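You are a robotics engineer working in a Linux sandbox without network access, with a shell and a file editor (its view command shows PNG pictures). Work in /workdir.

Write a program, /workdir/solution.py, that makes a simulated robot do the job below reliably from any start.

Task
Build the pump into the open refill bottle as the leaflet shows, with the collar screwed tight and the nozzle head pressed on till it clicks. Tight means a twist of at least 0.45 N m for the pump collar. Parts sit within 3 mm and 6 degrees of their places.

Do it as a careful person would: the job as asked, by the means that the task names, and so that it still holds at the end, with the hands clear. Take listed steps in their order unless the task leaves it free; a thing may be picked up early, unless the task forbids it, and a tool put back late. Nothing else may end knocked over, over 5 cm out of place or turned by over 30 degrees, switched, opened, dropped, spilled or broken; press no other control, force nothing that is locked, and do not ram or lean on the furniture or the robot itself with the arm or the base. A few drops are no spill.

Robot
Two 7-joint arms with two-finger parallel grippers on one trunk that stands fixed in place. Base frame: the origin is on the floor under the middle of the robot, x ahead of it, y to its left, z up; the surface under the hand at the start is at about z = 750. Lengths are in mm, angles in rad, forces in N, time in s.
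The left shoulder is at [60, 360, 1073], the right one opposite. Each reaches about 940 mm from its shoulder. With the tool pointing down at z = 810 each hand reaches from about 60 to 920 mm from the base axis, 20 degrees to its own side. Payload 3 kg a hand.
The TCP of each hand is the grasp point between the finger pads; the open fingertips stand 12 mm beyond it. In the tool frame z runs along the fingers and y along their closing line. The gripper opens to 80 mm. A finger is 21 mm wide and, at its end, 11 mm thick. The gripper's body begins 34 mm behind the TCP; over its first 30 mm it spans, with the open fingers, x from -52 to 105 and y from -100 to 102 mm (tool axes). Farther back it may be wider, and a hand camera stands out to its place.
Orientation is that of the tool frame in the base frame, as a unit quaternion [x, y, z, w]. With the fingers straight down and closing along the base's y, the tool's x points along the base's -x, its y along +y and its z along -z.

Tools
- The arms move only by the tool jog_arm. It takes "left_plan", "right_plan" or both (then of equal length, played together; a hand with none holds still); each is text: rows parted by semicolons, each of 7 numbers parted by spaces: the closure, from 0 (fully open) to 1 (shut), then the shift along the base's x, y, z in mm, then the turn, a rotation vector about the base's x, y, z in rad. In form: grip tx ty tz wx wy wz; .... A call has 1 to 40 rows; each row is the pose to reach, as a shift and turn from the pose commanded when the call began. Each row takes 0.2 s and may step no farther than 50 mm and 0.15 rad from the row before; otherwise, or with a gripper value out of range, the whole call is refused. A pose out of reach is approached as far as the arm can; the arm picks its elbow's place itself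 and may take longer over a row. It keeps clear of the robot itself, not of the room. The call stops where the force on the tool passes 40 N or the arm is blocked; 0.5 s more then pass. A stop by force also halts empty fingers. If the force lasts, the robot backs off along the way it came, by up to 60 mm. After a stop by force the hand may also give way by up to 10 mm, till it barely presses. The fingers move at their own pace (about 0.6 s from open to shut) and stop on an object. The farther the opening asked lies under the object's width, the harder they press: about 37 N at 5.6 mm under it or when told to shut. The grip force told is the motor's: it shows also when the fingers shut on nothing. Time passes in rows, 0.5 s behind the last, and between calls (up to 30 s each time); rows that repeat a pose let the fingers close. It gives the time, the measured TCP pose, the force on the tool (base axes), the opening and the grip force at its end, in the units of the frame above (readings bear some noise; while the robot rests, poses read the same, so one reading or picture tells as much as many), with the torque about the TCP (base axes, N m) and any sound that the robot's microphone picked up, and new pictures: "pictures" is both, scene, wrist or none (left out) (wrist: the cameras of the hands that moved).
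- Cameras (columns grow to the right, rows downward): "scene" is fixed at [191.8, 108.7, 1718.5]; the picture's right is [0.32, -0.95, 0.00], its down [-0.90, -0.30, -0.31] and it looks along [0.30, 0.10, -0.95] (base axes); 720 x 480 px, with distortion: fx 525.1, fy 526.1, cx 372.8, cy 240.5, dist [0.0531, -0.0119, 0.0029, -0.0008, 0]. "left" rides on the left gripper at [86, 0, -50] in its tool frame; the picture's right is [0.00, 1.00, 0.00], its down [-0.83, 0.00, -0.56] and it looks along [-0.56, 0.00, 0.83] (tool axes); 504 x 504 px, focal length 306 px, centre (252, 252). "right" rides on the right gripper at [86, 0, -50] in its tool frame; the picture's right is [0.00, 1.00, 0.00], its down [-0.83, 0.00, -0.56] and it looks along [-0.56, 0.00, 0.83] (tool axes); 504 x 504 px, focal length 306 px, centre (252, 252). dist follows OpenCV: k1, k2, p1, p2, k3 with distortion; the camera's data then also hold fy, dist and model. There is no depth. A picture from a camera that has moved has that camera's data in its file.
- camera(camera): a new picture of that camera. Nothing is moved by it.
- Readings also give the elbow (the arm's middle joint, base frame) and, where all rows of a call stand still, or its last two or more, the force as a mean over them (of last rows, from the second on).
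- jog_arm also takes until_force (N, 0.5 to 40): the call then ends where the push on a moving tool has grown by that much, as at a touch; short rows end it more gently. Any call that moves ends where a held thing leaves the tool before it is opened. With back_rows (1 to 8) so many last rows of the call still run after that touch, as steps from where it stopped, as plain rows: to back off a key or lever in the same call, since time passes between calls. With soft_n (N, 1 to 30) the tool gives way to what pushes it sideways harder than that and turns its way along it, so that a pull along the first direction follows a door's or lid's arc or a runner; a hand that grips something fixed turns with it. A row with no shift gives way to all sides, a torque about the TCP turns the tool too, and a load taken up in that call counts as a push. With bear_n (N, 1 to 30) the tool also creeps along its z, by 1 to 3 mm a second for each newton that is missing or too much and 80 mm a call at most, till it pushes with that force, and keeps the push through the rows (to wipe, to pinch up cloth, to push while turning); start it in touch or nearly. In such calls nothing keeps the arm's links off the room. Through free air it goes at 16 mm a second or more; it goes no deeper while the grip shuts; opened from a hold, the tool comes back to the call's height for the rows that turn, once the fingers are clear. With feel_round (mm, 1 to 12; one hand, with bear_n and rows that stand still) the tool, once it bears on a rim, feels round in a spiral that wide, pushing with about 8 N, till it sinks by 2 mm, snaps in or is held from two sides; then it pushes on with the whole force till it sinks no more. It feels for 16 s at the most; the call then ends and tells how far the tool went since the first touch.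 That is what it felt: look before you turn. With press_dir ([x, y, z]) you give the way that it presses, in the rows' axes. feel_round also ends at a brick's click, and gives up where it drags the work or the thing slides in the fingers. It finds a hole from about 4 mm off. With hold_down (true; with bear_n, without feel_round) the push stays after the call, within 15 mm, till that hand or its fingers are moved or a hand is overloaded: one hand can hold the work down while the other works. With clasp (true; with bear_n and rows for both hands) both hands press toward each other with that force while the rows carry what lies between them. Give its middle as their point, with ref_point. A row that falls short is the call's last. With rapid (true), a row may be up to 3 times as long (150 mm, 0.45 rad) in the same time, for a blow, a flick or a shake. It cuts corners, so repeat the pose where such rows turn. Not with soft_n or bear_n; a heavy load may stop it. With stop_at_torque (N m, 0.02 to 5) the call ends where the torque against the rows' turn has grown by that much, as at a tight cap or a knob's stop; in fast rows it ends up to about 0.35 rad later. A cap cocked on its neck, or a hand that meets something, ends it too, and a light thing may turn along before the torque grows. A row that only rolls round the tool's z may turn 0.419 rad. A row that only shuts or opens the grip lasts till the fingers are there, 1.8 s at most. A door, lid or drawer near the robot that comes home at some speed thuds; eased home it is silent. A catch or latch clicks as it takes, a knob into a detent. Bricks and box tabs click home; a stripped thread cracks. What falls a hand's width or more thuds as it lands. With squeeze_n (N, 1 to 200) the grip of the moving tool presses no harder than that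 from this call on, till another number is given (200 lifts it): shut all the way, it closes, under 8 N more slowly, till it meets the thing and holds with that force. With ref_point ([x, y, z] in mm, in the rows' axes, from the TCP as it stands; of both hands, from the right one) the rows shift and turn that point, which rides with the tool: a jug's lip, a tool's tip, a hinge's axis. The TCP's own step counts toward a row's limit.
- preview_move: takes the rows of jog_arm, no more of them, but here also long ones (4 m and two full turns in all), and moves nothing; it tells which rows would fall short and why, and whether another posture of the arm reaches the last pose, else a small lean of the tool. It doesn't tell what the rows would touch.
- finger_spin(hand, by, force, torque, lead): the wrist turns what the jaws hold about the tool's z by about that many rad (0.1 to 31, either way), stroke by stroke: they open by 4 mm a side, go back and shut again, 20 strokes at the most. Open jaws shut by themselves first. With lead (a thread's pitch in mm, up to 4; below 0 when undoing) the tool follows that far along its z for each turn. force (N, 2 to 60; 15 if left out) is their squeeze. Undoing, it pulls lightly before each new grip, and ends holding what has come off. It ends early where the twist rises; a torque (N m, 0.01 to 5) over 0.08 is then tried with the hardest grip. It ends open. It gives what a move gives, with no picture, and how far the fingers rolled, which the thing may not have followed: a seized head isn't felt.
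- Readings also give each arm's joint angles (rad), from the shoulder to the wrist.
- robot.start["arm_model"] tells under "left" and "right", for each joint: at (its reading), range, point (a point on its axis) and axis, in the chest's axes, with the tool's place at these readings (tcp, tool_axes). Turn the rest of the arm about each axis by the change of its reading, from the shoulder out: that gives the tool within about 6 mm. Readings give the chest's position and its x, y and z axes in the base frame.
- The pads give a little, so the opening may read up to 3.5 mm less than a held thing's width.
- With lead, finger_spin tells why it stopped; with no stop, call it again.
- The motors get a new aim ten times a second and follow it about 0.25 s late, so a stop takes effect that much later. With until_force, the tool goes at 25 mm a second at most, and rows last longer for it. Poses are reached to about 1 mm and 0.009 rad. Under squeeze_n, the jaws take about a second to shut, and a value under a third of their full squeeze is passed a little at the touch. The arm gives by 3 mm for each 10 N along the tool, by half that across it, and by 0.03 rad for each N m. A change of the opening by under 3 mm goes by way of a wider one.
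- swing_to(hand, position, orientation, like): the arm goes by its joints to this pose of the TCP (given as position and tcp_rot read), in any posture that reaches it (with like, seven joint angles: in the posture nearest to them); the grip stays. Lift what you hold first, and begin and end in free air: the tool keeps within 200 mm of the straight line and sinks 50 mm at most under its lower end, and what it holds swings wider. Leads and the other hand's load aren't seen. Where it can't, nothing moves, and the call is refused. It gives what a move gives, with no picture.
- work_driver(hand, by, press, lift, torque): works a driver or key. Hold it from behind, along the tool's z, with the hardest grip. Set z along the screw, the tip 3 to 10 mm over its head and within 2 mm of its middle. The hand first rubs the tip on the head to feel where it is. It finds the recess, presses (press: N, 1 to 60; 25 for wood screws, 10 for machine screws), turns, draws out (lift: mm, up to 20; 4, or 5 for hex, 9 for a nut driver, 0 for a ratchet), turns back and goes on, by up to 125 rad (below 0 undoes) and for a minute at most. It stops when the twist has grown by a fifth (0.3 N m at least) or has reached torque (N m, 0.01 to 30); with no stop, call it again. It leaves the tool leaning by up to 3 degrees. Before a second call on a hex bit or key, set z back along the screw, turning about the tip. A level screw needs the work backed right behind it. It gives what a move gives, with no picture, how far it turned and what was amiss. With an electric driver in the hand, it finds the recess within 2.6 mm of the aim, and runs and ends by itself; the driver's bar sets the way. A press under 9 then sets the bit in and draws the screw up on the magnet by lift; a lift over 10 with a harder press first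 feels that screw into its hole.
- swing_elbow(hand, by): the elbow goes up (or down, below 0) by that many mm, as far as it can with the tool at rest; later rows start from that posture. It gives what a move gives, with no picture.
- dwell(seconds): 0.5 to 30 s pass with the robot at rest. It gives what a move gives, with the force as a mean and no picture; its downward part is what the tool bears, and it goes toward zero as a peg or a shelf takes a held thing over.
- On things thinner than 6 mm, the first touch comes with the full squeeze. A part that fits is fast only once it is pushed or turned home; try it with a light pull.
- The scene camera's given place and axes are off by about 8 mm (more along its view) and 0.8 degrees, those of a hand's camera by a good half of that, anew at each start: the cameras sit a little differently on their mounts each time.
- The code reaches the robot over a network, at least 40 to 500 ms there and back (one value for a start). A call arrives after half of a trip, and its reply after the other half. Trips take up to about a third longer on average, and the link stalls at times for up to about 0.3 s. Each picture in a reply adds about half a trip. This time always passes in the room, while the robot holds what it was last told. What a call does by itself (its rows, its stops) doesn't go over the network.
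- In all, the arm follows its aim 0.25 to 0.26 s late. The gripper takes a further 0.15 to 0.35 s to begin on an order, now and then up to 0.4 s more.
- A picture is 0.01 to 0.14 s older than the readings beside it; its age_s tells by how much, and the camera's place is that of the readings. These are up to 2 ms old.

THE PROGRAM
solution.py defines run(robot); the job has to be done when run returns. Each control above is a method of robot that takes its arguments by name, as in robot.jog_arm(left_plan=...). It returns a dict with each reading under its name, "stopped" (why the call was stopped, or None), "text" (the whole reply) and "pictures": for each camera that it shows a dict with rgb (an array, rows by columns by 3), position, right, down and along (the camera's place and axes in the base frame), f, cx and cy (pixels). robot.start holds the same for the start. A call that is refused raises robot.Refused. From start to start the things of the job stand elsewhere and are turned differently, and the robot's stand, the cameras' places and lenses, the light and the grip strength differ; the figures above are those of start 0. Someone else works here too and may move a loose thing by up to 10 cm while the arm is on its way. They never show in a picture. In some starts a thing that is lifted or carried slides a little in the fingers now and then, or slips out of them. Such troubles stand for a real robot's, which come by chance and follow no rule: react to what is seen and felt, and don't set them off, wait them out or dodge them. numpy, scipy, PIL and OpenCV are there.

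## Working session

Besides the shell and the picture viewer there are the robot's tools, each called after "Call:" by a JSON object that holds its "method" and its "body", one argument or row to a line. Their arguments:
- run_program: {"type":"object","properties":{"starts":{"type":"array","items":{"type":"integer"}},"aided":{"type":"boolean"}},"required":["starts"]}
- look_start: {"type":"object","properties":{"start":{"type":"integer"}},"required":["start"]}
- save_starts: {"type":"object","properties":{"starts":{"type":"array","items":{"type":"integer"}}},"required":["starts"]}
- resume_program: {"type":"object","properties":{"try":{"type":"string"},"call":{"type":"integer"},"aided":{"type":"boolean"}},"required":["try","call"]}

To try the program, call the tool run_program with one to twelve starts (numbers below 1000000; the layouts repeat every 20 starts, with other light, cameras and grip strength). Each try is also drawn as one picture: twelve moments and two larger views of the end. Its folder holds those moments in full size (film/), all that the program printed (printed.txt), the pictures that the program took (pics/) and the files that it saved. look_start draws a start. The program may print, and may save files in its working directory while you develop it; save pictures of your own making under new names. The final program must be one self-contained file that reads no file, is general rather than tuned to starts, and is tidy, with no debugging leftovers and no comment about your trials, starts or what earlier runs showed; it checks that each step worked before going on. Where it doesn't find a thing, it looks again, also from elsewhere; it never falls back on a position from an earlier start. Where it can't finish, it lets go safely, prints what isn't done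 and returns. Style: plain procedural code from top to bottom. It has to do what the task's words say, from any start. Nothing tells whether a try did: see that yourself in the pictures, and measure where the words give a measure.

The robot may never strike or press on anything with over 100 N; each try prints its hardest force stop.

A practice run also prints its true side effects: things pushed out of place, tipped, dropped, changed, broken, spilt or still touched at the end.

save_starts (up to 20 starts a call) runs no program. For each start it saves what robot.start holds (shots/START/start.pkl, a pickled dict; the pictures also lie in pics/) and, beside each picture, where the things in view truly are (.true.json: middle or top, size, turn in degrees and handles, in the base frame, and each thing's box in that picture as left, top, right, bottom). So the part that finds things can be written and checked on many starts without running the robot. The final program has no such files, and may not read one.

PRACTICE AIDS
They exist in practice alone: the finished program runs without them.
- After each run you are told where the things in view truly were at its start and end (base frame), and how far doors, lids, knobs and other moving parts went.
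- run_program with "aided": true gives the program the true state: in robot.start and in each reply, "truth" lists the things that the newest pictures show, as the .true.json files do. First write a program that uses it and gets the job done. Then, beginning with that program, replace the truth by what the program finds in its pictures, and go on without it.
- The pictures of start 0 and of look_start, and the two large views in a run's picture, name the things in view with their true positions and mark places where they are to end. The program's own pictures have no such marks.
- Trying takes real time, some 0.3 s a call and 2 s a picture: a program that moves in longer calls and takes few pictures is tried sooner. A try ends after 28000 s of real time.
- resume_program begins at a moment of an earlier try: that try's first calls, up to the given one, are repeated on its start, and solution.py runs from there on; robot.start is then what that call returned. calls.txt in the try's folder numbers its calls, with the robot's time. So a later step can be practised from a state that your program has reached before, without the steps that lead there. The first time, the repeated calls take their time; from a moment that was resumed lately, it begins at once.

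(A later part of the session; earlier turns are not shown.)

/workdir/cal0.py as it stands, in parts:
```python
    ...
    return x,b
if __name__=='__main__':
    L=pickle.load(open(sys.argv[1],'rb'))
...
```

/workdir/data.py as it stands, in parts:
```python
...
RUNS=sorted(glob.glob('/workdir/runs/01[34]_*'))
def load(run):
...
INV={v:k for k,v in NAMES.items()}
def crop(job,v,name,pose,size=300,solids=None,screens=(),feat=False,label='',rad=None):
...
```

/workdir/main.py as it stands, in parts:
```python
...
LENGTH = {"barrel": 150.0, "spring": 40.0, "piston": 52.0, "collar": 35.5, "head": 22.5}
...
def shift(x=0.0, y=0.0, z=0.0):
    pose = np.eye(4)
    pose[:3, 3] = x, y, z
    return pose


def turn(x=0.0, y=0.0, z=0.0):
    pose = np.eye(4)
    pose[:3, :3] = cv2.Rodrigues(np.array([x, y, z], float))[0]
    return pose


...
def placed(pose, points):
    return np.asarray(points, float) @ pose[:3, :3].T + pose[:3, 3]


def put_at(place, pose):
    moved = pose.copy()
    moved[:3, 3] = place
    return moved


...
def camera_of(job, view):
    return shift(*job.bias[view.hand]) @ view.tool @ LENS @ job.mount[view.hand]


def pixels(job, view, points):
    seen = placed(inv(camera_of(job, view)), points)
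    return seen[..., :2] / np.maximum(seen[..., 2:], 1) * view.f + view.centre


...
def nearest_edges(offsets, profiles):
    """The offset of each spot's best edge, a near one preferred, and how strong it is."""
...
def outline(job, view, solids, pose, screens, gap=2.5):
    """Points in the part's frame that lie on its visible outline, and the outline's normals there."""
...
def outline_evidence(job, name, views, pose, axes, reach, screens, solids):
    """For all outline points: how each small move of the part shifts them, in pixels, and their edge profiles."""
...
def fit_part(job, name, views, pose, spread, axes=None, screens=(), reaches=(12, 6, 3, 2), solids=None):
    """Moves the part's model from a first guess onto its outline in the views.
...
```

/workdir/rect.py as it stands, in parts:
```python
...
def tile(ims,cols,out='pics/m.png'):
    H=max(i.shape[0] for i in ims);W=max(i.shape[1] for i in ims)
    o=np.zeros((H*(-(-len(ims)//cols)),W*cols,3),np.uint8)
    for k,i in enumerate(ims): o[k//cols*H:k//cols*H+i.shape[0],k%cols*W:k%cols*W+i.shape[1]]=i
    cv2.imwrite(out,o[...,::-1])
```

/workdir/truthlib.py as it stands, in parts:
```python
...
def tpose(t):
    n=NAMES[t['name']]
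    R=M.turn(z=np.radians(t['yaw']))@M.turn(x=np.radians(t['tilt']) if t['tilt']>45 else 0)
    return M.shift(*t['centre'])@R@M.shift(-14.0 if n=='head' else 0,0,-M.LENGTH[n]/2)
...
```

```bash
cd /workdir; cat src/45_parts.py src/50_plan.py; cat solution.py; cat data.py proxy.py truthlib.py lv.py build.py
```

```text
# ---------------------------------------------------------------- finding the parts

def part_solids(name):
    """The convex pieces of a part."""
    solids = [np.vstack([ring(r0, z0), ring(r1, z1)]) for z0, r0, z1, r1 in PROFILE[name]]
    if name == "head":
        cuts = [corners_of([reach], (-half, half), (low, high)) for reach, half, low, high in SPOUT]
        solids += [np.vstack(pair) for pair in zip(cuts, cuts[1:])]
    return solids


def edge_map(view, name):
    """A picture whose values fall at the part's outline, and the least fall that counts as an edge."""
    if name not in view.maps:
        if name == "piston":
            view.maps[name] = view.rgb[..., 2] - view.rgb[..., 0], 0.15 * view.light
        elif name == "spring":
            disc = cv2.getStructuringElement(cv2.MORPH_ELLIPSE, (15, 15))
            closed, opened = (cv2.morphologyEx(view.grey, way, disc) for way in (cv2.MORPH_CLOSE, cv2.MORPH_OPEN))
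            view.maps[name] = cv2.GaussianBlur((closed - opened) / (closed + 20), (0, 0), 0.8), 0.15
        elif name == "barrel":
            view.maps[name] = view.rgb[..., 2], 0.07 * view.light
        else:
            view.maps[name] = -np.sqrt(view.grey + 5), 0.12 * np.sqrt(view.light)
    return view.maps[name]


def outline(job, view, solids, pose, screens, gap=2.5):
    """Points in the part's frame that lie on its visible outline, and the outline's normals there."""
    spots = [pixels(job, view, placed(pose, solid)) for solid in solids]
    points, normals = [], []
    for index, solid in enumerate(solids):
        order, sides = hull_of(spots[index])
        ends = np.r_[order, order[0]]
        run = np.r_[0, np.cumsum(norm(np.diff(spots[index][ends], axis=0), axis=1))]
        marks = np.linspace(0, run[-1], min(int(run[-1] / gap), 150) + 2)[:-1] + 1e-6
        side = np.searchsorted(run, marks) - 1
        part = ((marks - run[side]) / np.diff(run)[side])[:, None]
        rim = solid[ends[side]] * (1 - part) + solid[ends[side + 1]] * part
        beside = pixels(job, view, placed(pose, rim)) + sides[side]
        bare = np.all([outside(beside, other) > 0.9 for other in spots], axis=0)
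        points.append(rim[bare])
        normals.append(sides[side][bare])
    points, normals = np.vstack(points), np.vstack(normals)
    seen = in_sight(job, view, placed(pose, points), screens)
    return points[seen], normals[seen]


def outline_evidence(job, name, views, pose, axes, reach, screens, solids):
    """For all outline points: how each small move of the part shifts them, in pixels, and their edge profiles."""
    slopes, profiles = [], []
    for view in views:
        points, normals = outline(job, view, solids, pose, screens)
        spots = pixels(job, view, placed(pose, points))
        moved = [pixels(job, view, placed(axes @ nudge(step) @ inv(axes) @ pose, points)) for step in np.eye(6) * 1e-3]
        slopes.append(((np.array(moved) - spots) * normals).sum(axis=2).T * 1e3)
        image, floor = edge_map(view, name)
        offsets, profile = edge_profiles(image, spots, normals, reach, floor, signed=name != "barrel")
        profiles.append(profile)
    return np.vstack(slopes), offsets, np.vstack(profiles)


def fit_part(job, name, views, pose, spread, axes=None, screens=(), reaches=(12, 6, 3, 2), solids=None):
    """Moves the part's model from a first guess onto its outline in the views.

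    spread tells how far it may be off, in shifts along and turns about the axes. Returns the pose
    and the share of the outline that has an edge.
    """
    solids = solids or part_solids(name)
    axes = put_at(placed(pose, [0, 0, LENGTH[name] / 2]), np.eye(4)) if axes is None else axes
    spread, total, guess = np.maximum(spread, 1e-6), np.zeros(6), pose
    random = np.random.default_rng(0)
    for reach in reaches:
        slopes, offsets, profiles = outline_evidence(job, name, views, pose, axes, reach, screens, solids)
        if len(slopes) < 15:
            return guess, 0.0
        if reach > 4:
            padded = np.pad(gaussian_filter1d(profiles, reach / 6, axis=1), ((0, 0), (1, 1)))
            middle, scatter = np.zeros(6), np.diag((spread * reach / reaches[0]) ** 2)
            for _ in range(5):
                trials = random.multivariate_normal(middle, scatter, 600)
                columns = np.clip(np.rint((trials @ slopes.T + reach) * 2) + 1, 0, len(offsets) + 1).astype(int)
                scores = padded[np.arange(len(slopes)), columns].mean(axis=1)
                best = trials[np.argsort(0.004 * (((total + trials) / spread) ** 2).sum(axis=1) - scores)[:30]]
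                middle, scatter = best.mean(axis=0), np.cov(best.T) * 1.5
            total += middle
        else:
            found, strength = nearest_edges(offsets, profiles)
            step = np.zeros(6)
            for _ in range(6):
                weights = 0.5 * strength ** 2 / (1 + ((slopes @ step - found) / (0.3 * reach)) ** 2)
                step = np.linalg.solve(slopes.T * weights @ slopes + np.diag(spread ** -2),
                                       slopes.T * weights @ found - total / spread ** 2)
            total += step
        pose = axes @ nudge(total) @ inv(axes) @ guess
    _, offsets, profiles = outline_evidence(job, name, views, pose, axes, 4, screens, solids)
    return pose, profiles[:, abs(offsets) <= 0.5].max(axis=1).mean() if len(profiles) >= 15 else 0.0


# ---------------------------------------------------------------- choosing how to hold a part

def bottle_axis(job):
    return placed(job.board, [*BOTTLE_ON_BOARD, 0])


def sight_room(job, tool, target, blocks):
    """How far the camera's line of sight to the target keeps from the blocks."""
    return room(job, np.linspace((tool @ LENS)[:3, 3], target, 14)[:-2], blocks)


def grip_choices(job, name, pose, hand, blocks):
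    """Cost, tool pose and opening of each grip for which there is room."""
    lying = tilt_of(pose) > radians(40)
    level = np.arctan2(pose[2, 1], pose[2, 0])
    yaws = level + radians([0, 180, 15, -15, 30, -30] if lying else np.arange(0, 360, 15))
    if name == "head":
        yaws = radians([0, 15, -15, 30, -30, 180, 165, 195, 150, 210])
    leans = radians([-60, -75, -90, -105, 75, 90, 105] if lying else [0, 10, -10, 20, -20, 30, -30, 40, -40])
    skin, body = placed(pose, part_skin(name)), cKDTree(BODY_SKIN)
    for yaw, lean, spare in product(yaws, leans, (24, 12)):
        tool = pose @ shift(z=GRIP_AT[name]) @ pointing(yaw, lean)
        opening = WIDTH[name] + spare
        tips = placed(tool, finger_skin(opening))
        lift = max(0, (floor_under(job, tips) + 2 - tips[:, 2]).max())
        tool = shift(z=lift) @ tool
        if tool[2, 2] > -0.7 or lift > 10 or body.query(placed(inv(tool), skin))[0].min() < 12:
            continue
        gap = hand_room(job, hand, tool, opening, blocks)
        if gap > 2:
            hidden = sight_room(job, shift(z=HOVER) @ tool, placed(pose, [0, 0, GRIP_AT[name] - 10]), blocks) < 8
            away = tool[:2, 3] - [60, SIDE[hand] * 360]
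            easy_yaw = np.arctan2(away[1], away[0]) - SIDE[hand] * radians(20) + pi
            yield (80 / min(gap, 25) + 0.3 * lift + 2 * (spare < 24) + 6 * hidden
                   + (20 * abs(tool[2, 1]) + 2 * abs(abs(lean) - pi / 2) if lying else 6 * abs(lean))
                   + 3 * abs(np.sin(yaw)) * (name == "head")
                   + max(0, norm(away) - 550) / 50 + norm(away) / 200 - np.cos(yaw_of(tool) - easy_yaw)), tool, opening


def seat_choices(job, name, hand, held):
    """Tool poses that put the part in its place, the best first; held is its pose in the tool's frame."""
    yaws = [job.spout_yaw] if name == "head" else radians(np.arange(0, 360, 15))
    tools = [shift(*bottle_axis(job)[:2], RELEASE_Z[name]) @ turn(z=yaw) @ inv(held) for yaw in yaws]
    camera_side, wrist_side = np.array([-0.85, 0.5 * SIDE[hand], 0]), np.array([-0.4, 0.9 * SIDE[hand], 0])
    tools.sort(key=lambda tool: 2 * tool[:3, 2] @ wrist_side - tool[:3, 0] @ camera_side)
    blocks = obstacles(job, but=name)
    blocks = blocks[blocks[:, 5] < NECK_Z]
    for tool in tools:
        joints = reaches(job, hand, tool) if hand_room(job, hand, tool, WIDTH[name] + 12, blocks) > 5 else None
        if joints is not None and wrist_room(job, hand, joints, blocks) > 10:
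            if follow(job, hand, joints, [shift(z=ENTRY_Z[name] + 20 - RELEASE_Z[name]) @ tool]):
                yield tool


def grip_plans(job, name, pose):
    """Hand, tool pose and opening with which the part can be both taken and built in, the best first."""
    blocks = obstacles(job, but=name)
    plans = [(*choice, hand) for hand in HANDS for choice in grip_choices(job, name, pose, hand, blocks)]
    for _, tool, opening, hand in sorted(plans, key=lambda plan: plan[0])[:200]:
        joints = reaches(job, hand, tool)
        if joints is not None and wrist_room(job, hand, joints, blocks) > 2:
            if next(seat_choices(job, name, hand, inv(tool) @ pose), None) is not None:
                yield hand, tool, opening


def watch_choices(job, hand, target):
    """Tool poses from which this hand's camera sees, from the side, what the other hand holds over the target."""
    worker = tool_of(job, other_of(hand))
    screen = cKDTree(placed(worker, HAND_SKIN[other_of(hand)]))
    blocks = obstacles(job)
    choices = []
    for yaw, lean, distance in product(radians(np.arange(0, 360, 15)), radians([10, 20, 30, -85]), (200, 230, 260, 300)):
        tool = facing(target, distance, yaw, lean)
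        lens = tool @ LENS
        across = abs(lens[:2, 2] @ worker[:2, 1]) / norm(lens[:2, 2])
        own_side = lens[:2, 2] @ [0.5, -0.85 * SIDE[hand]] / norm(lens[:2, 2])
        sight = np.linspace(lens[:3, 3], target + [0, 0, 10], 25)
        if across > 0.55 and own_side > 0.2 and screen.query(sight)[0].min() > 18:
            choices.append((distance / 100 - across - 0.5 * own_side + 2 * abs(lens[2, 2] + 0.6), tool))
    for _, tool in sorted(choices, key=lambda choice: choice[0]):
        joints = reaches(job, hand, tool) if hand_room(job, hand, tool, 80, blocks) > 20 else None
        if joints is not None and other_arm_room(job, hand, tool, joints) > 30:
            yield tool


import sys; sys.path.insert(0,'/workdir')
from main import *
from proxy import Proxy
from truthlib import tpose,NAMES
INV={v:k for k,v in NAMES.items()}
np.set_printoptions(precision=1,suppress=True)
def run(robot):
    import time; t0=time.time(); P=Proxy(robot)
    try: work(P)
    except Trouble as e: print('TROUBLE',e)
    finally: P.save(); print('\n'*1500,'real',time.time()-t0,'cpu',time.process_time())
def need(ok,what):
    if not ok: raise Trouble(what)
def work(P):
    job=SimpleNamespace(robot=P,reading=P.start,bias={h:np.zeros(3) for h in HANDS},built=[],loose={},board=shift(530,30),leaflet=shift(1500,0,750),spout_yaw=radians(-91.5),rest_joints={},opening={h:80 for h in HANDS})
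    def cam(h,tag): P.tag=tag; P.camera(camera=h)
    def truth():
        for k,t in P.T.items():
            if k in NAMES and NAMES[k] not in job.built:
                n=NAMES[k]
                if n in job.loose and n!=job.inhand and norm((job.loose[n]-tpose(t))[:3,3])>4: print('  MOVED',n,job.loose[n][:3,3],'->',tpose(t)[:3,3],t['tilt'],'at',len(P.log)-1,P.tag)
                if n!=job.inhand: job.loose[n]=tpose(t)
        if 'refill bottle' in P.T and not job.built: job.board=shift(*np.array(P.T['refill bottle']['centre'][:2])-[10,0])
        lf=P.T.get('pump leaflet')
        job.leaflet=shift(*lf['centre'][:2],750)@turn(z=radians(lf['yaw']+90))@shift(-96) if lf else shift(job.board[0,3]+200,job.board[1,3],750)
    job.inhand=None; truth()
    for h in HANDS: job.rest_joints[h]=follow(job,h,joints_of(job,h),glide(tool_of(job,h),resting(h)))[-1]
    for h in HANDS: park(job,h)
    for h in HANDS:
        s=SIDE[h]
        need(travel(job,h,facing([520,s*110,750],450,0,radians(-20))),'survey'); cam(h,'first'); truth()
        B=job.board[:3,3]+[0,0,756]
        for off,d,yaw,lean in (((60,s*110,0),400,-s*15,-10),((0,s*30,0),390,-s*90,-5),((0,s*40,0),400,-s*170,-20),((0,s*40,0),360,s*45,0)):
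            if travel(job,h,facing(B+off,d,radians(yaw),radians(lean))): cam(h,'survey'); truth()
            else: print('  no survey',h,yaw)
        park(job,h)
    top=1
    for n in ORDER:
        for k in range(4):
            P.tag=n; pose=job.loose[n]
            for h,tool,op in grip_plans(job,n,pose):
                job.opening[h]=80
                if travel(job,h,shift(z=HOVER+60)@tool@shift(y=50)) : cam(h,n+' side')
                if travel(job,h,shift(z=HOVER)@tool): break
            else: raise Trouble('no grip '+n)
            cam(h,n+' hover'); truth()
            if norm((job.loose[n]-pose)[:3,3])<3: break
        job.opening[h]=op
        need(move(job,h,tool,10,until_force=8),'descent'); settle(job,h,tool)
        set_grip(job,h,0,squeeze_n=SQUEEZE[n]); job.inhand=n; del job.loose[n]
        held=inv(tool_of(job,h))@pose; load=placed(held,part_skin(n))
        def show(tag):
            t=P.T[INV[n]]; e=(tool_of(job,h)@held@shift(14.0*(n=='head'),0,LENGTH[n]/2))[:3,3]
            print(n,h,tag,'w',job.reading[h+'_grip_width'],job.reading[h+'_grasp_force'],'off',np.array(t['centre'])-e,'tilt',t['tilt'],'z',t['foot_top_z'][0],'yaw',t['yaw']); return np.array(t['centre'])-e
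        
        ok=rise(job,h,50); cam(h,n+' lifted'); show('lifted'); ok or cam('scene','lost'); need(ok,'lift')
        for seat in seat_choices(job,n,h,held):
            hover=shift(z=ENTRY_Z[n]+8-RELEASE_Z[n])@seat
            if travel(job,h,shift(z=12)@hover,load): break
            if job.reading['stopped']: cam(h,n+' lost'); cam('scene',n+' lost'); show('lost'); raise Trouble('carry')
        else: raise Trouble('no seat')
        move(job,h,hover); settle(job,h,hover,held[:3,3]); cam(h,n+' held')
        o=other_of(h)
        for w in watch_choices(job,o,bottle_axis(job)+[0,0,ENTRY_Z[n]+5]):
            if (w[2,2]>-0.5)==bool(top) and travel(job,o,w): cam(o,n+' watch'); break
        else: print('  no watch')
        e=show('hover'); tgt=P.T['refill bottle' if n=='barrel' else 'pump barrel' if n in('spring','piston') else 'pump piston']['centre']
        if n=='barrel' or abs(e).max()<1.5: e*=0
        hover=shift(*(tgt[:2]-bottle_axis(job)[:2]))@shift(*-e)@hover; settle(job,h,hover,held[:3,3])
        down=shift(z=RELEASE_Z[n]-ENTRY_Z[n]-8-(0 if n=='spring' else 8 if n=='head' else 4))@hover
        move(job,h,down,4 if n=='barrel' else 2,until_force=22 if n=='head' else 4); print('  in',tool_of(job,h)[2,3]-GRIP_AT[n],job.reading[h+'_contact_force'])
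        set_grip(job,h,WIDTH[n]+14); job.built.append(n); job.inhand=None
        if n=='collar':
            cam(o,n+' released'); show('released'); park(job,o); rise(job,h,50)
            g=shift(*P.T['pump collar']['centre'][:2],926)@pointing(-SIDE[h]*radians(30)); move(job,h,shift(z=50)@g); cam(h,'collar regrip'); move(job,h,g,5,until_force=5); settle(job,h,g)
            for k in range(3):
                job.reading=r=P.finger_spin(hand=h,by=8,force=30,torque=0.6,lead=3); print('  spin',r[h+'_position'],[l for l in r['text'].split('\n') if l.startswith(('fingers','strokes'))])
                if 'twist at' in r['text']: break
        rise(job,h,45); cam(h,n+' done'); n=='collar' or cam(o,n+' done'); t=P.T[INV[n]]; print('  done',t['centre'],t['tilt'],t['yaw'],t['foot_top_z'],'bottle',P.T['refill bottle']['centre'],P.T['refill bottle']['yaw'])
        park(job,o); park(job,h); truth()
import pickle,glob,numpy as np,cv2,os
import main as M
from types import SimpleNamespace as NS
from truthlib import tpose,NAMES
np.set_printoptions(precision=2,suppress=True,linewidth=220)
RUNS=sorted(glob.glob('/workdir/runs/01[34]_*'))
def load(run):
    L=pickle.load(open(run+'/log.pkl','rb')); V=[]; reading=L[0][2]; T={}
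    for i,(n,k,r,tag) in enumerate(L):
        if 'left_position' in r: reading=r
        for t in r.get('truth') or []: T[t['name']]=t
        for c,p in (r.get('pictures') or {}).items():
            if c!='scene':
                v=M.view_from(p,c,reading); v.tag=tag or 'start'; v.i=i; v.T=dict(T); v.now={t['name']:t for t in r.get('truth') or []}; V.append(v)
    job=NS(robot=NS(start=L[0][2]),reading=reading,bias={h:np.zeros(3) for h in M.HANDS},mount={h:np.eye(4) for h in M.HANDS},built=[],loose={},board=np.eye(4),leaflet=M.shift(2000))
    f=run+'/cal.pkl'
    if os.path.exists(f): job.board,job.mount,job.bias=pickle.load(open(f,'rb'))
    return job,V
INV={v:k for k,v in NAMES.items()}
def crop(job,v,name,pose,size=300,solids=None,screens=(),feat=False,label='',rad=None):
    solids=solids or M.part_solids(name)
    sp=M.pixels(job,v,M.placed(pose,np.vstack(solids))); c=(sp.max(0)+sp.min(0))/2; r=rad or (sp.max(0)-sp.min(0)).max()/2*1.15+5; k=size/2/r
    up=-1 if M.camera_of(job,v)[2,1]>0 else 1
    A=np.array([[k*up,0,size/2-k*up*c[0]],[0,k*up,size/2-k*up*c[1]]])
    src=((v.rgb/255)**.6*255).astype(np.uint8)
    if feat: m=M.edge_map(v,name)[0]; src=np.dstack([cv2.normalize(m,None,0,255,cv2.NORM_MINMAX).astype(np.uint8)]*3)
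    im=cv2.warpAffine(src,A,(size,size),flags=cv2.INTER_CUBIC)
    p,n=M.outline(job,v,solids,pose,screens)
    for u in M.pixels(job,v,M.placed(pose,p))@A[:,:2].T+A[:,2]: cv2.circle(im,(int(round(u[0])),int(round(u[1]))),1,(255,0,0),-1)
    cv2.putText(im,label or f'{v.i} {v.tag}',(2,12),0,.42,(255,255,0)); return im
from rect import tile
import pickle,time
class Proxy:
    def __init__(s,robot): s._r=robot; s.start=robot.start; s.Refused=robot.Refused; s.log=[('start',{},dict(robot.start),'')]; s.tag=''; s.T={}; s.see(robot.start)
    def see(s,r):
        for t in r.get('truth') or []: s.T[t['name']]=t
    def __getattr__(s,n):
        f=getattr(s._r,n)
        def g(**k):
            r=f(**k); s.log.append((n,k,dict(r),s.tag)); s.see(r)
            if n=='preview_move':
                if 'every row' not in r['text']: print('  #',len(s.log)-1,'preview:',r['text'][:260].replace('\n',' '))
            else:
                ex=[l for l in r['text'].split('\n') if l.startswith(('stopped','heard'))]
                if ex: print('  #',len(s.log)-1,s.tag,' / '.join(ex)[:150])
            return r
        return g
    def save(s): pickle.dump(s.log,open('log.pkl','wb'))
import numpy as np, json, glob, pickle
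import main as M
NAMES={'pump barrel':'barrel','pump spring':'spring','pump piston':'piston','pump collar':'collar','nozzle head':'head'}
def tpose(t):
    n=NAMES[t['name']]
    R=M.turn(z=np.radians(t['yaw']))@M.turn(x=np.radians(t['tilt']) if t['tilt']>45 else 0)
    return M.shift(*t['centre'])@R@M.shift(-14.0 if n=='head' else 0,0,-M.LENGTH[n]/2)
def start_truth(s):
    T={}
    for f in glob.glob(f'/workdir/shots/{s}/pics/*.true.json'):
        for t in json.load(open(f))['things']: T[t['name']]=t
    return T
import pickle,sys,numpy as np,cv2
from rect import tile
L=pickle.load(open(sys.argv[1]+'/log.pkl','rb')); ims=[]
for a in sys.argv[3:]:
    for i,(n,k,r,tag) in enumerate(L):
        if a==str(i) or (not a.isdigit() and a in tag):
            for c,p in r.get('pictures',{}).items():
                m=p['rgb']; m=m[:,108:612] if c=='scene' else m[::-1,::-1] if p['down'][2]>0 else m
                m=np.ascontiguousarray(m); cv2.putText(m,f'{i} {c[0]} {tag}',(3,14),0,.5,(255,0,0)); ims.append(m)
tile(ims,int(sys.argv[2]))
import glob
open('/workdir/main.py','w').write(''.join(open(f).read() for f in sorted(glob.glob('/workdir/src/*.py'))).rstrip()+'\n')
```

```bash
cd /workdir; cat rect.py t.py t2.py | head -120; ls runs; python lv.py runs/013_start21 4 first survey
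```

```text
from cal0 import *
XC={'right':np.r_[-2.2,0.8,-4.2,np.radians([.31,-.36,.25]),0,0,0,0],'left':np.r_[5.4,1.1,8.3,np.radians([.46,0,-.3]),0,0,0,0]}
def rect(r,h,O,U,V,ur,vr,sc=8,X=XC):
    C,R=campose(r,h,'cam'); p=r['pictures'][h]
    u,v=np.meshgrid(np.arange(ur[0]*sc,ur[1]*sc)/sc,np.arange(vr[1]*sc,vr[0]*sc,-1)/sc)
    P=np.array(O)+u.reshape(-1,1)*np.array(U)+v.reshape(-1,1)*np.array(V)
    q=proj(P,C,R,X[h],p['f']).astype(np.float32).reshape(*u.shape,2)
    im=cv2.remap(((p['rgb']/255.)**.65*255).astype(np.uint8),q[...,0],q[...,1],cv2.INTER_CUBIC)
    for a in range(-(-ur[0]//5)*5,ur[1],5):
        x=(a-ur[0])*sc; im[::4,x]=(255,0,0)
        if a%10==0: cv2.putText(im,str(a),(x+1,10),0,.4,(255,255,0))
    for a in range(-(-vr[0]//5)*5,vr[1],5):
        y=min((vr[1]-a)*sc,im.shape[0]-1); im[y,::4]=(255,0,0)
        if a%10==0: cv2.putText(im,str(a),(0,y-1),0,.4,(255,255,0))
    return im
def side(r,h,O,ur,vr,sc=8,X=XC):
    C,R=campose(r,h,'cam'); d=np.array(O)-C; d[2]=0; d/=np.linalg.norm(d)
    return rect(r,h,O,[d[1],-d[0],0],[0,0,1],ur,vr,sc,X)
def tile(ims,cols,out='pics/m.png'):
    H=max(i.shape[0] for i in ims);W=max(i.shape[1] for i in ims)
    o=np.zeros((H*(-(-len(ims)//cols)),W*cols,3),np.uint8)
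    for k,i in enumerate(ims): o[k//cols*H:k//cols*H+i.shape[0],k%cols*W:k%cols*W+i.shape[1]]=i
    cv2.imwrite(out,o[...,::-1])
from data import *
job,V=load(RUNS[0]); ims=[]
for n in M.ORDER:
    vs=[v for v in V if v.tag in(n+' side',n+' hover')]; g=tpose(vs[-1].T[INV[n]])
    p,q=M.fit_part(job,n,vs,g,[3,3,2,.03,.03,.1*(n in('head','barrel'))]); print(n,(p-g)[:3,3],np.degrees(M.turn_between(g,p)),q)
    ims+=[crop(job,v,n,p) for v in vs]
    for t in ('held','watch','done'):
        v=[v for v in V if v.tag==n+' '+t][0]; g=tpose(v.T[INV[n]])
        p,q=M.fit_part(job,n,[v],g,[1,1,1,.01,.01,.02*(n=='head')],reaches=(6,3,2)); ims.append(crop(job,v,n,p))
tile(ims,5)
from truthlib import *
from scipy.spatial.transform import Rotation as Rot
np.set_printoptions(suppress=True,linewidth=200)
L_=pickle.load(open('runs/004_start10/log.pkl','rb'))
from types import SimpleNamespace as NS
job=NS(robot=NS(start=L_[0][1]))
for i,(t,r) in enumerate(L_):
    for h in M.HANDS:
        if h not in r.get('pictures',{}) or h+'_tcp_rot' not in r: continue
        p=r['pictures'][h]; L=np.eye(4); L[:3]=np.c_[p['right'],p['down'],p['along'],p['position']]
        T=np.eye(4); T[:3,:3]=Rot.from_quat(r[h+'_tcp_rot']).as_matrix(); T[:3,3]=r[h+'_position']
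        F=M.arm_chain(job,h,np.array(r[h+'_joint angles']))[0]
        D=np.linalg.inv(T)@L; print(i,t,h,D[:3,3].round(1),M.turn_between(M.LENS,D).round(4),'base',(L@np.linalg.inv(M.LENS)-T)[:3,3].round(1),'fk',(F-T)[:3,3].round(1),r['chest position'])
002_start2
003_start13
004_start10
005_start10
006_start10
007_start10
008_start10
009_start10
010_start10
011_start10
012_start10
013_start21
014_start20
014_start23
014_start24
014_start25
014_start27
014_start28
014_start29
014_start32
014_start33
014_start34
014_start36
014_start38
```

View /workdir/pics/m.png

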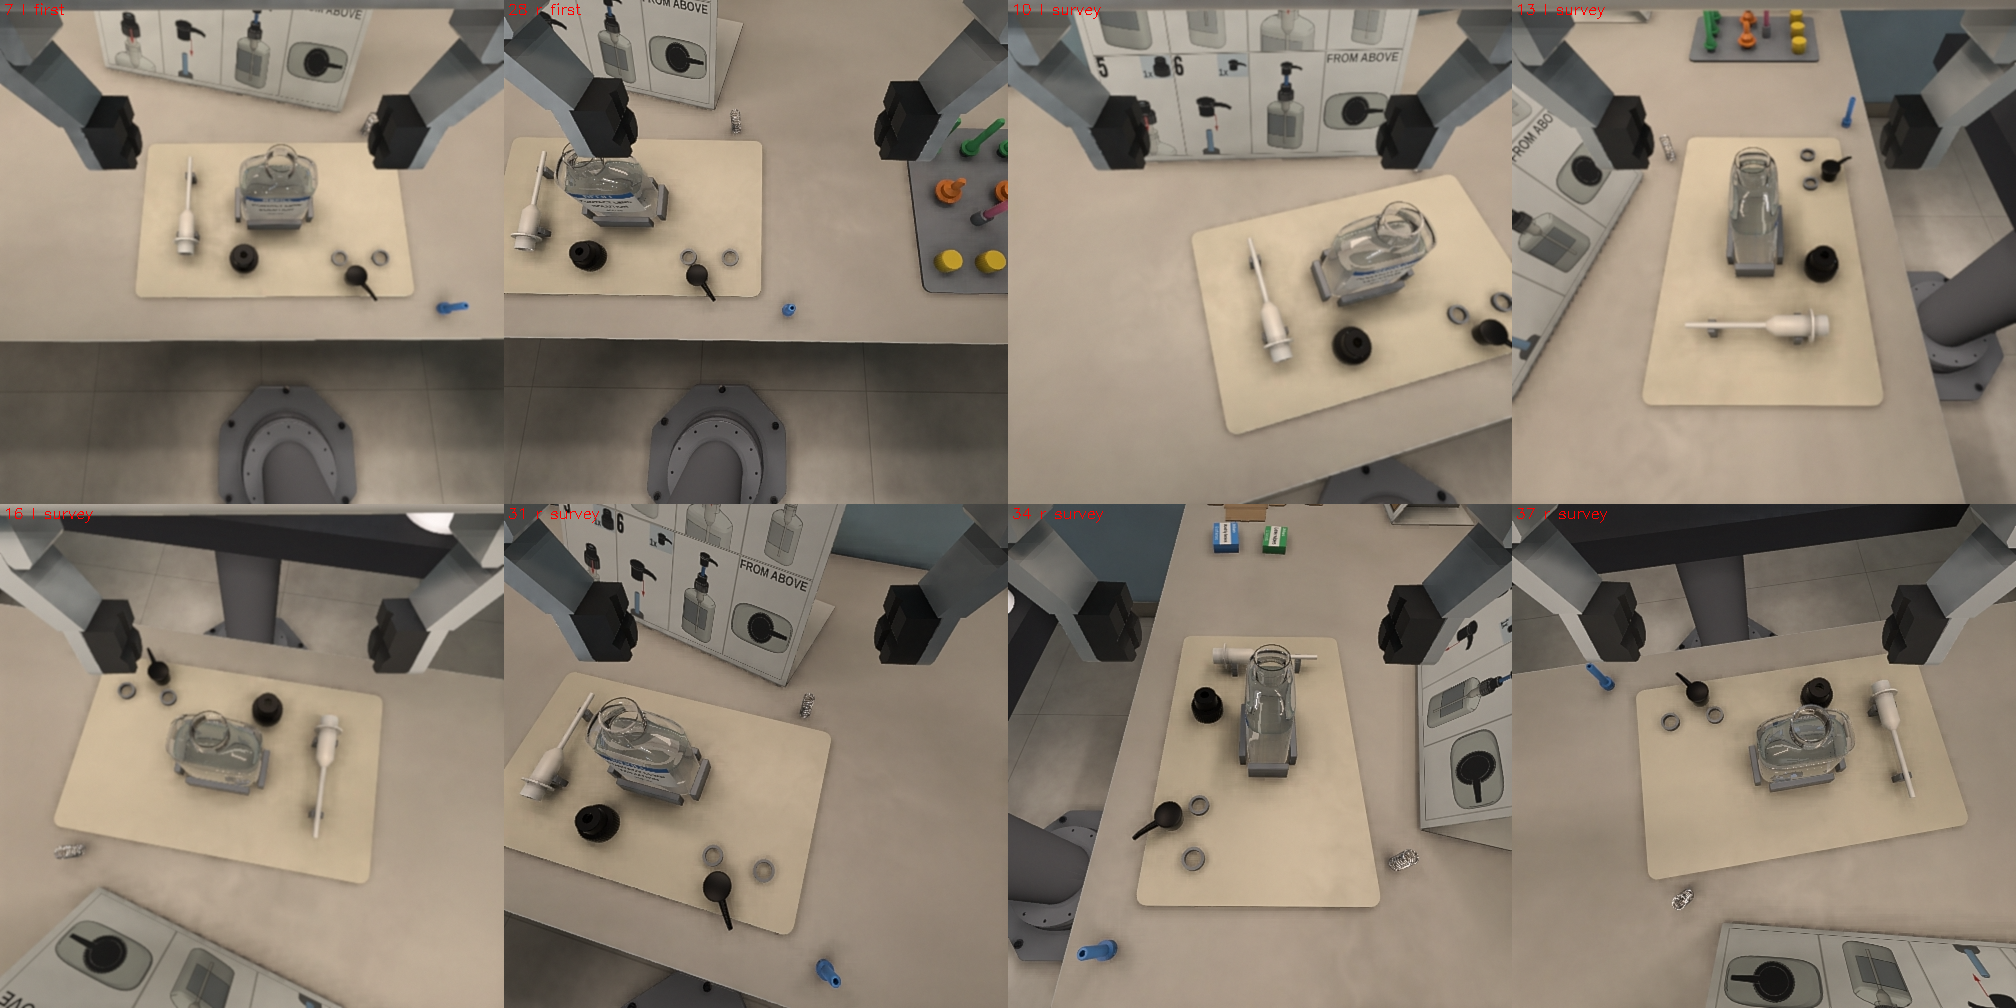

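```bash
cd /workdir; cat > t.py <<'E'
from data import *
def side(job,v,O,ur,vr,sc=8):
    C=M.camera_of(job,v)[:3,3]; d=np.array(O)-C; print(v.tag,'el',np.degrees(np.arctan2(-d[2],np.hypot(*d[:2]))).round(),'az',np.degrees(np.arctan2(d[1],d[0])).round(),np.linalg.norm(d).round()); d[2]=0; d/=np.linalg.norm(d)
    u,w=np.meshgrid(np.arange(ur[0]*sc,ur[1]*sc)/sc,np.arange(vr[1]*sc,vr[0]*sc,-1)/sc)
    P=np.array(O)+u[...,None]*np.array([d[1],-d[0],0])+w[...,None]*np.array([0,0,1])
    q=M.pixels(job,v,P).astype(np.float32)
    im=cv2.remap(((v.rgb/255.)**.55*255).astype(np.uint8),q[...,0],q[...,1],cv2.INTER_CUBIC)
    for a in range(-(-ur[0]//5)*5,ur[1],5):
        x=(a-ur[0])*sc; im[::4,x]=(255,0,0)
        if a%10==0: cv2.putText(im,str(a),(x+1,10),0,.4,(255,255,0))
    for a in range(-(-vr[0]//5)*5,vr[1],5):
        y=min((vr[1]-a)*sc,im.shape[0]-1); im[y,::4]=(255,0,0)
        if a%10==0: cv2.putText(im,str(a),(0,y-1),0,.4,(255,255,0))
    return im
if __name__=='__main__':
  ims=[]
  for run in RUNS[:9]:
    job,V=load(run)
    for v in V:
        if v.tag=='head done':
            g=tpose(v.T['nozzle head']); ims.append(side(job,v,g[:3,3],(-45,45),(-20,40),5))
  tile(ims,4)
E
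OMP_NUM_THREADS=1 python t.py
```

```text
head done el 52.0 az 89.0 141.0
head done el 42.0 az -45.0 249.0
head done el 51.0 az 56.0 134.0
head done el 42.0 az 106.0 232.0
head done el 45.0 az -91.0 130.0
head done el 20.0 az 63.0 708.0
head done el 52.0 az 87.0 135.0
head done el 41.0 az -46.0 248.0
head done el 46.0 az 90.0 143.0
head done el 40.0 az -45.0 246.0
head done el 41.0 az -122.0 123.0
head done el 25.0 az -72.0 557.0
head done el 52.0 az 87.0 145.0
head done el 41.0 az -134.0 235.0
```

View /workdir/pics/m.png

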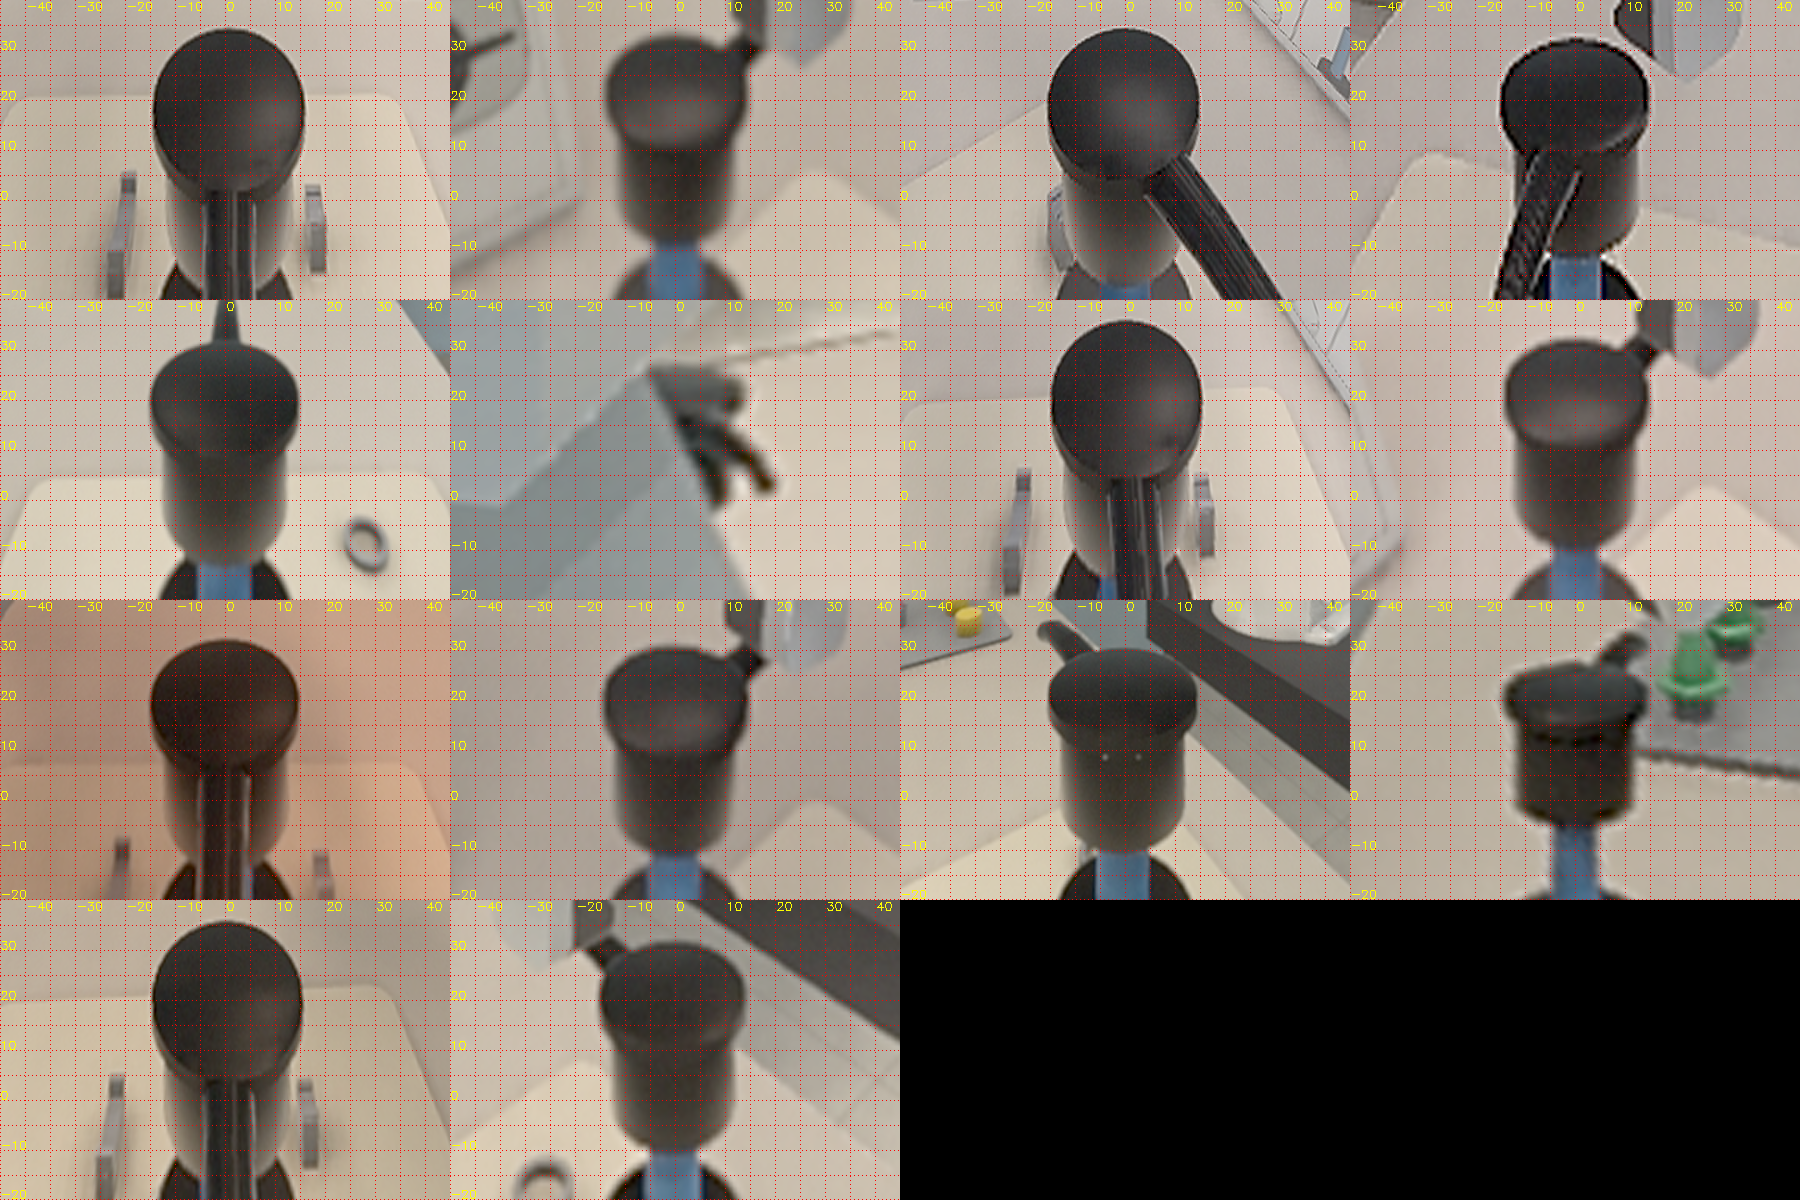

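```bash
cd /workdir; cat > shp.py <<'E'
from data import *
import sys
from scipy.optimize import least_squares
ring=M.ring
def rev(prof): return [np.vstack([ring(r,z) for z,r in sec]) for sec in prof]
def head(p):
    s=rev([[(0,p[0]-p[1]),(1,p[0]),(p[2],p[0])],[(p[2],p[3]),(p[4],p[3]),(p[5],p[6]),(p[7],1)]])
    cuts=[M.placed(M.shift(x,0,z)@M.turn(y=np.pi/2+a),ring(r,0,12)) for x,z,r,a in ((10,p[8],p[9],0),(p[10],p[11],p[12],0.3),(p[13],p[14],p[15],0.6))]
    return s+[np.vstack(c) for c in zip(cuts,cuts[1:])]
def collar(p): return rev([[(0,p[0]-p[1]),(1,p[0]),(p[2],p[0]),(p[3],p[4])],[(17,p[5]),(p[6],p[5]),(p[7],p[8])]])
def piston(p): return rev([[(0,p[0]-p[1]),(1.5,p[0]),(p[2],p[0]),(p[3],p[4])],[(10,p[4]),(p[5],p[4]),(p[6],p[7])]])
def barrel(p): return rev([[(0,p[0]),(p[1],p[0])],[(p[1],p[0]),(p[2],p[3]),(132,p[3])],[(p[4],p[5]),(p[6],p[5])],[(135,p[7]),(p[8],p[7])]])
def spring(p): return rev([[(p[1],p[0]),(p[2],p[0])]])
F={'head':(head,[12,.3,17,14.75,20,22,9,22.7,17,4.5,33,16.5,3.6,42,12.5,2.8]),'collar':(collar,[21,.3,17,18.5,18,14.35,34.5,35.5,13.3]),'piston':(piston,[8.25,.5,11,12.5,4.8,50.5,52,3.8]),'barrel':(barrel,[3,85,95,11,132,17.5,135,11,150]),'spring':(spring,[7.25,0,40])}
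n=sys.argv[1]; f,p=F[n]; p=np.array(p,float); p0=p.copy()
S=[]
for run in RUNS:
    job,V=load(run)
    for tags in ((' side',' hover'),(' held',' watch'),(' done',)):
        vs=[v for v in V if v.tag in [n+t for t in tags]]
        if len(vs)==2 and (tags[0]!=' done' or n=='head'):
            t=vs[-1].T[INV[n]]
            if t['tilt']<4 or t['tilt']>80: S.append([job,vs,tpose(t),tags[0]])
print(len(S))
for it in range(5):
    rows=[];rhs=[];H=np.eye(len(p))*4; g=4*(p0-p); Q=[]
    for s in S:
        job,vs,pose,tag=s; sol=f(p)
        sp=[2,2,.3 if tag==' side' else 2,.01 if tag==' side' else .04,.01 if tag==' side' else .04,.1*(n in('head','barrel'))]
        if it==0: s.append(pose)
        pose,q=M.fit_part(job,n,vs,s[4],sp,solids=sol,reaches=(6,3,2)); s[2]=pose; Q.append(q)
        axes=M.put_at(M.placed(pose,[0,0,M.LENGTH[n]/2]),np.eye(4))
        A=[];B=[];R=[];W=[]
        for v in vs:
            pts,nr=M.outline(job,v,sol,pose,())
            if len(pts)<5: continue
            spots=M.pixels(job,v,M.placed(pose,pts)); sup=lambda so:np.array([(M.pixels(job,v,M.placed(pose,x))@nr.T).max(0) for x in so])
            base=sup(sol); own=np.abs(base-(spots*nr).sum(1)).argmin(0); k=np.arange(len(pts))
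            B.append(np.array([(sup(f(p+d))[own,k]-base[own,k])/.1 for d in np.eye(len(p))*.1]).T)
            sl,off,pr=M.outline_evidence(job,n,[v],pose,axes,3,(),sol); fo,st=M.nearest_edges(off,pr); A.append(sl); R.append(fo); W.append(st**2/(1+(fo/1.2)**2))
        A,B,R,W=map(np.concatenate,(A,B,R,W))
        Haa=A.T*W@A+np.diag(1/np.maximum(sp,1e-4)**2)*10; Hab=A.T*W@B; K=np.linalg.solve(Haa,Hab)
        H+=B.T*W@B-Hab.T@K; g+=B.T*W@R-K.T@(A.T*W@R)
    p=p+np.linalg.solve(H,g); print(it,p.round(2),np.mean(Q).round(3))
for tag in (' side',' held',' done'):
    e=np.array([(s[2]-s[4])[:3,3] for s in S if s[3]==tag])
    if len(e): print(tag,e.mean(0),e.std(0))
ims=[crop(s[0],v,n,s[2],250,solids=f(p)) for s in S[:12] for v in s[1]]; tile(ims,8,f'pics/s_{n}.png')
E
export OMP_NUM_THREADS=1; (python shp.py head > a.txt; python shp.py spring >> a.txt; python shp.py barrel >> a.txt) & (python shp.py collar > b.txt; python shp.py piston >> b.txt); wait; cat a.txt b.txt
```

```text
32
0 [12.17  0.18 17.56 14.82 20.62 21.59  8.85 22.7  17.49  4.22 33.77 16.27  3.44 41.96 13.34  2.44] 0.707
26
0 [ 7.26  0.16 39.79] 0.812
25
0 [  3.01  85.    94.87  11.02 132.39  17.48 134.4   10.97 149.85] 0.864
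22
0 [21.02  0.34 16.51 18.5  18.   14.34 34.49 35.79 13.13] 0.96
26
0 [ 8.15  0.72 11.69 12.52  4.88 50.39 52.19  3.87] 0.974Traceback (most recent call last):
  File "/workdir/shp.py", line 28, in <module>
    job,vs,pose,tag=s; sol=f(p)
    ^^^^^^^^^^^^^^^
ValueError: too many values to unpack (expected 4)
Traceback (most recent call last):
  File "/workdir/shp.py", line 28, in <module>
    job,vs,pose,tag=s; sol=f(p)
    ^^^^^^^^^^^^^^^
ValueError: too many values to unpack (expected 4)
Traceback (most recent call last):
  File "/workdir/shp.py", line 28, in <module>
    job,vs,pose,tag=s; sol=f(p)
    ^^^^^^^^^^^^^^^
ValueError: too many values to unpack (expected 4)
Traceback (most recent call last):
  File "/workdir/shp.py", line 28, in <module>
    job,vs,pose,tag=s; sol=f(p)
    ^^^^^^^^^^^^^^^
ValueError: too many values to unpack (expected 4)
Traceback (most recent call last):
  File "/workdir/shp.py", line 28, in <module>
    job,vs,pose,tag=s; sol=f(p)
    ^^^^^^^^^^^^^^^
ValueError: too many values to unpack (expected 4)
```

View /workdir/pics/s_head.png

```text
The path /workdir/pics/s_head.png does not exist. Please provide a valid path.
```

```bash
cd /workdir; sed -i 's/job,vs,pose,tag=s;/job,vs,pose,tag=s[:4];/' shp.py; export OMP_NUM_THREADS=1; (python shp.py head > a.txt; python shp.py spring >> a.txt; python shp.py barrel >> a.txt) & (python shp.py collar > b.txt; python shp.py piston >> b.txt); wait; cat a.txt b.txt
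```

```text
32
0 [12.17  0.18 17.56 14.82 20.62 21.59  8.85 22.7  17.49  4.22 33.77 16.27  3.44 41.96 13.34  2.44] 0.707
1 [12.24  0.06 18.06 14.85 21.07 22.    9.   22.7  17.9   3.96 34.01 16.57  3.29 41.8  13.96  2.36] 0.803
2 [12.27 -0.   18.37 14.83 21.36 22.    9.   22.7  18.3   3.8  34.26 16.96  3.11 41.64 14.2   2.37] 0.865
3 [12.29  0.   18.57 14.81 21.57 22.    9.   22.7  18.6   3.66 34.35 17.48  3.   41.59 14.5   2.32] 0.91
4 [12.3   0.04 18.7  14.81 21.69 22.    9.   22.7  18.8   3.55 34.37 17.97  2.95 41.62 14.81  2.25] 0.925
 side [ 0.201 -0.097  0.321] [0.234 0.439 0.16 ]
 held [-0.057 -0.307  1.197] [0.275 0.847 0.573]
 done [ 0.069 -0.094  0.877] [0.329 0.673 0.702]
26
0 [ 7.26  0.16 39.79] 0.812
1 [ 7.27  0.3  39.63] 0.819
2 [ 7.28  0.42 39.51] 0.825
3 [ 7.28  0.53 39.43] 0.824
4 [ 7.29  0.59 39.36] 0.825
 side [-0.155 -0.011 -0.017] [0.466 0.523 0.11 ]
 held [-0.056 -0.196  0.157] [0.374 0.449 0.69 ]
25
0 [  3.01  85.    94.87  11.02 132.39  17.48 134.4   10.97 149.85] 0.864
1 [  3.02  85.    94.81  11.03 132.75  17.49 134.23  10.92 149.81] 0.869
2 [  3.02  85.    94.79  11.04 133.16  17.51 134.14  10.9  149.81] 0.876
3 [  3.02  85.    94.77  11.03 133.55  17.54 134.09  10.89 149.81] 0.88
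4 [  3.02  85.    94.72  11.04 133.66  17.55 134.02  10.88 149.74] 0.877
 side [0.357 0.218 0.34 ] [0.259 0.372 0.093]
 held [-0.5   -0.574 -1.859] [0.715 1.192 1.288]
22
0 [21.02  0.34 16.51 18.5  18.   14.34 34.49 35.79 13.13] 0.96
1 [21.03  0.35 16.39 18.5  18.   14.36 34.44 35.89 13.08] 0.968
2 [21.03  0.36 16.35 18.5  18.   14.37 34.42 35.95 13.03] 0.969
3 [21.03  0.36 16.34 18.5  18.   14.37 34.4  35.97 13.01] 0.969
4 [21.03  0.36 16.34 18.5  18.   14.37 34.4  35.99 12.99] 0.969
 side [-0.06  -0.198  0.029] [0.234 0.304 0.188]
 held [ 0.043 -0.212  0.053] [0.359 0.329 0.314]
26
0 [ 8.15  0.72 11.69 12.52  4.88 50.39 52.19  3.87] 0.974
1 [ 8.12  0.78 11.9  12.5   4.9  50.35 52.19  3.93] 0.978
2 [ 8.11  0.8  11.97 12.5   4.9  50.35 52.16  3.97] 0.978
3 [ 8.11  0.81 11.99 12.5   4.9  50.36 52.16  3.99] 0.978
4 [ 8.11  0.82 12.   12.5   4.9  50.37 52.15  4.  ] 0.978
 side [-0.006  0.034  0.121] [0.339 0.387 0.142]
 held [ 0.097 -0.197  0.313] [0.366 0.461 0.591]
```

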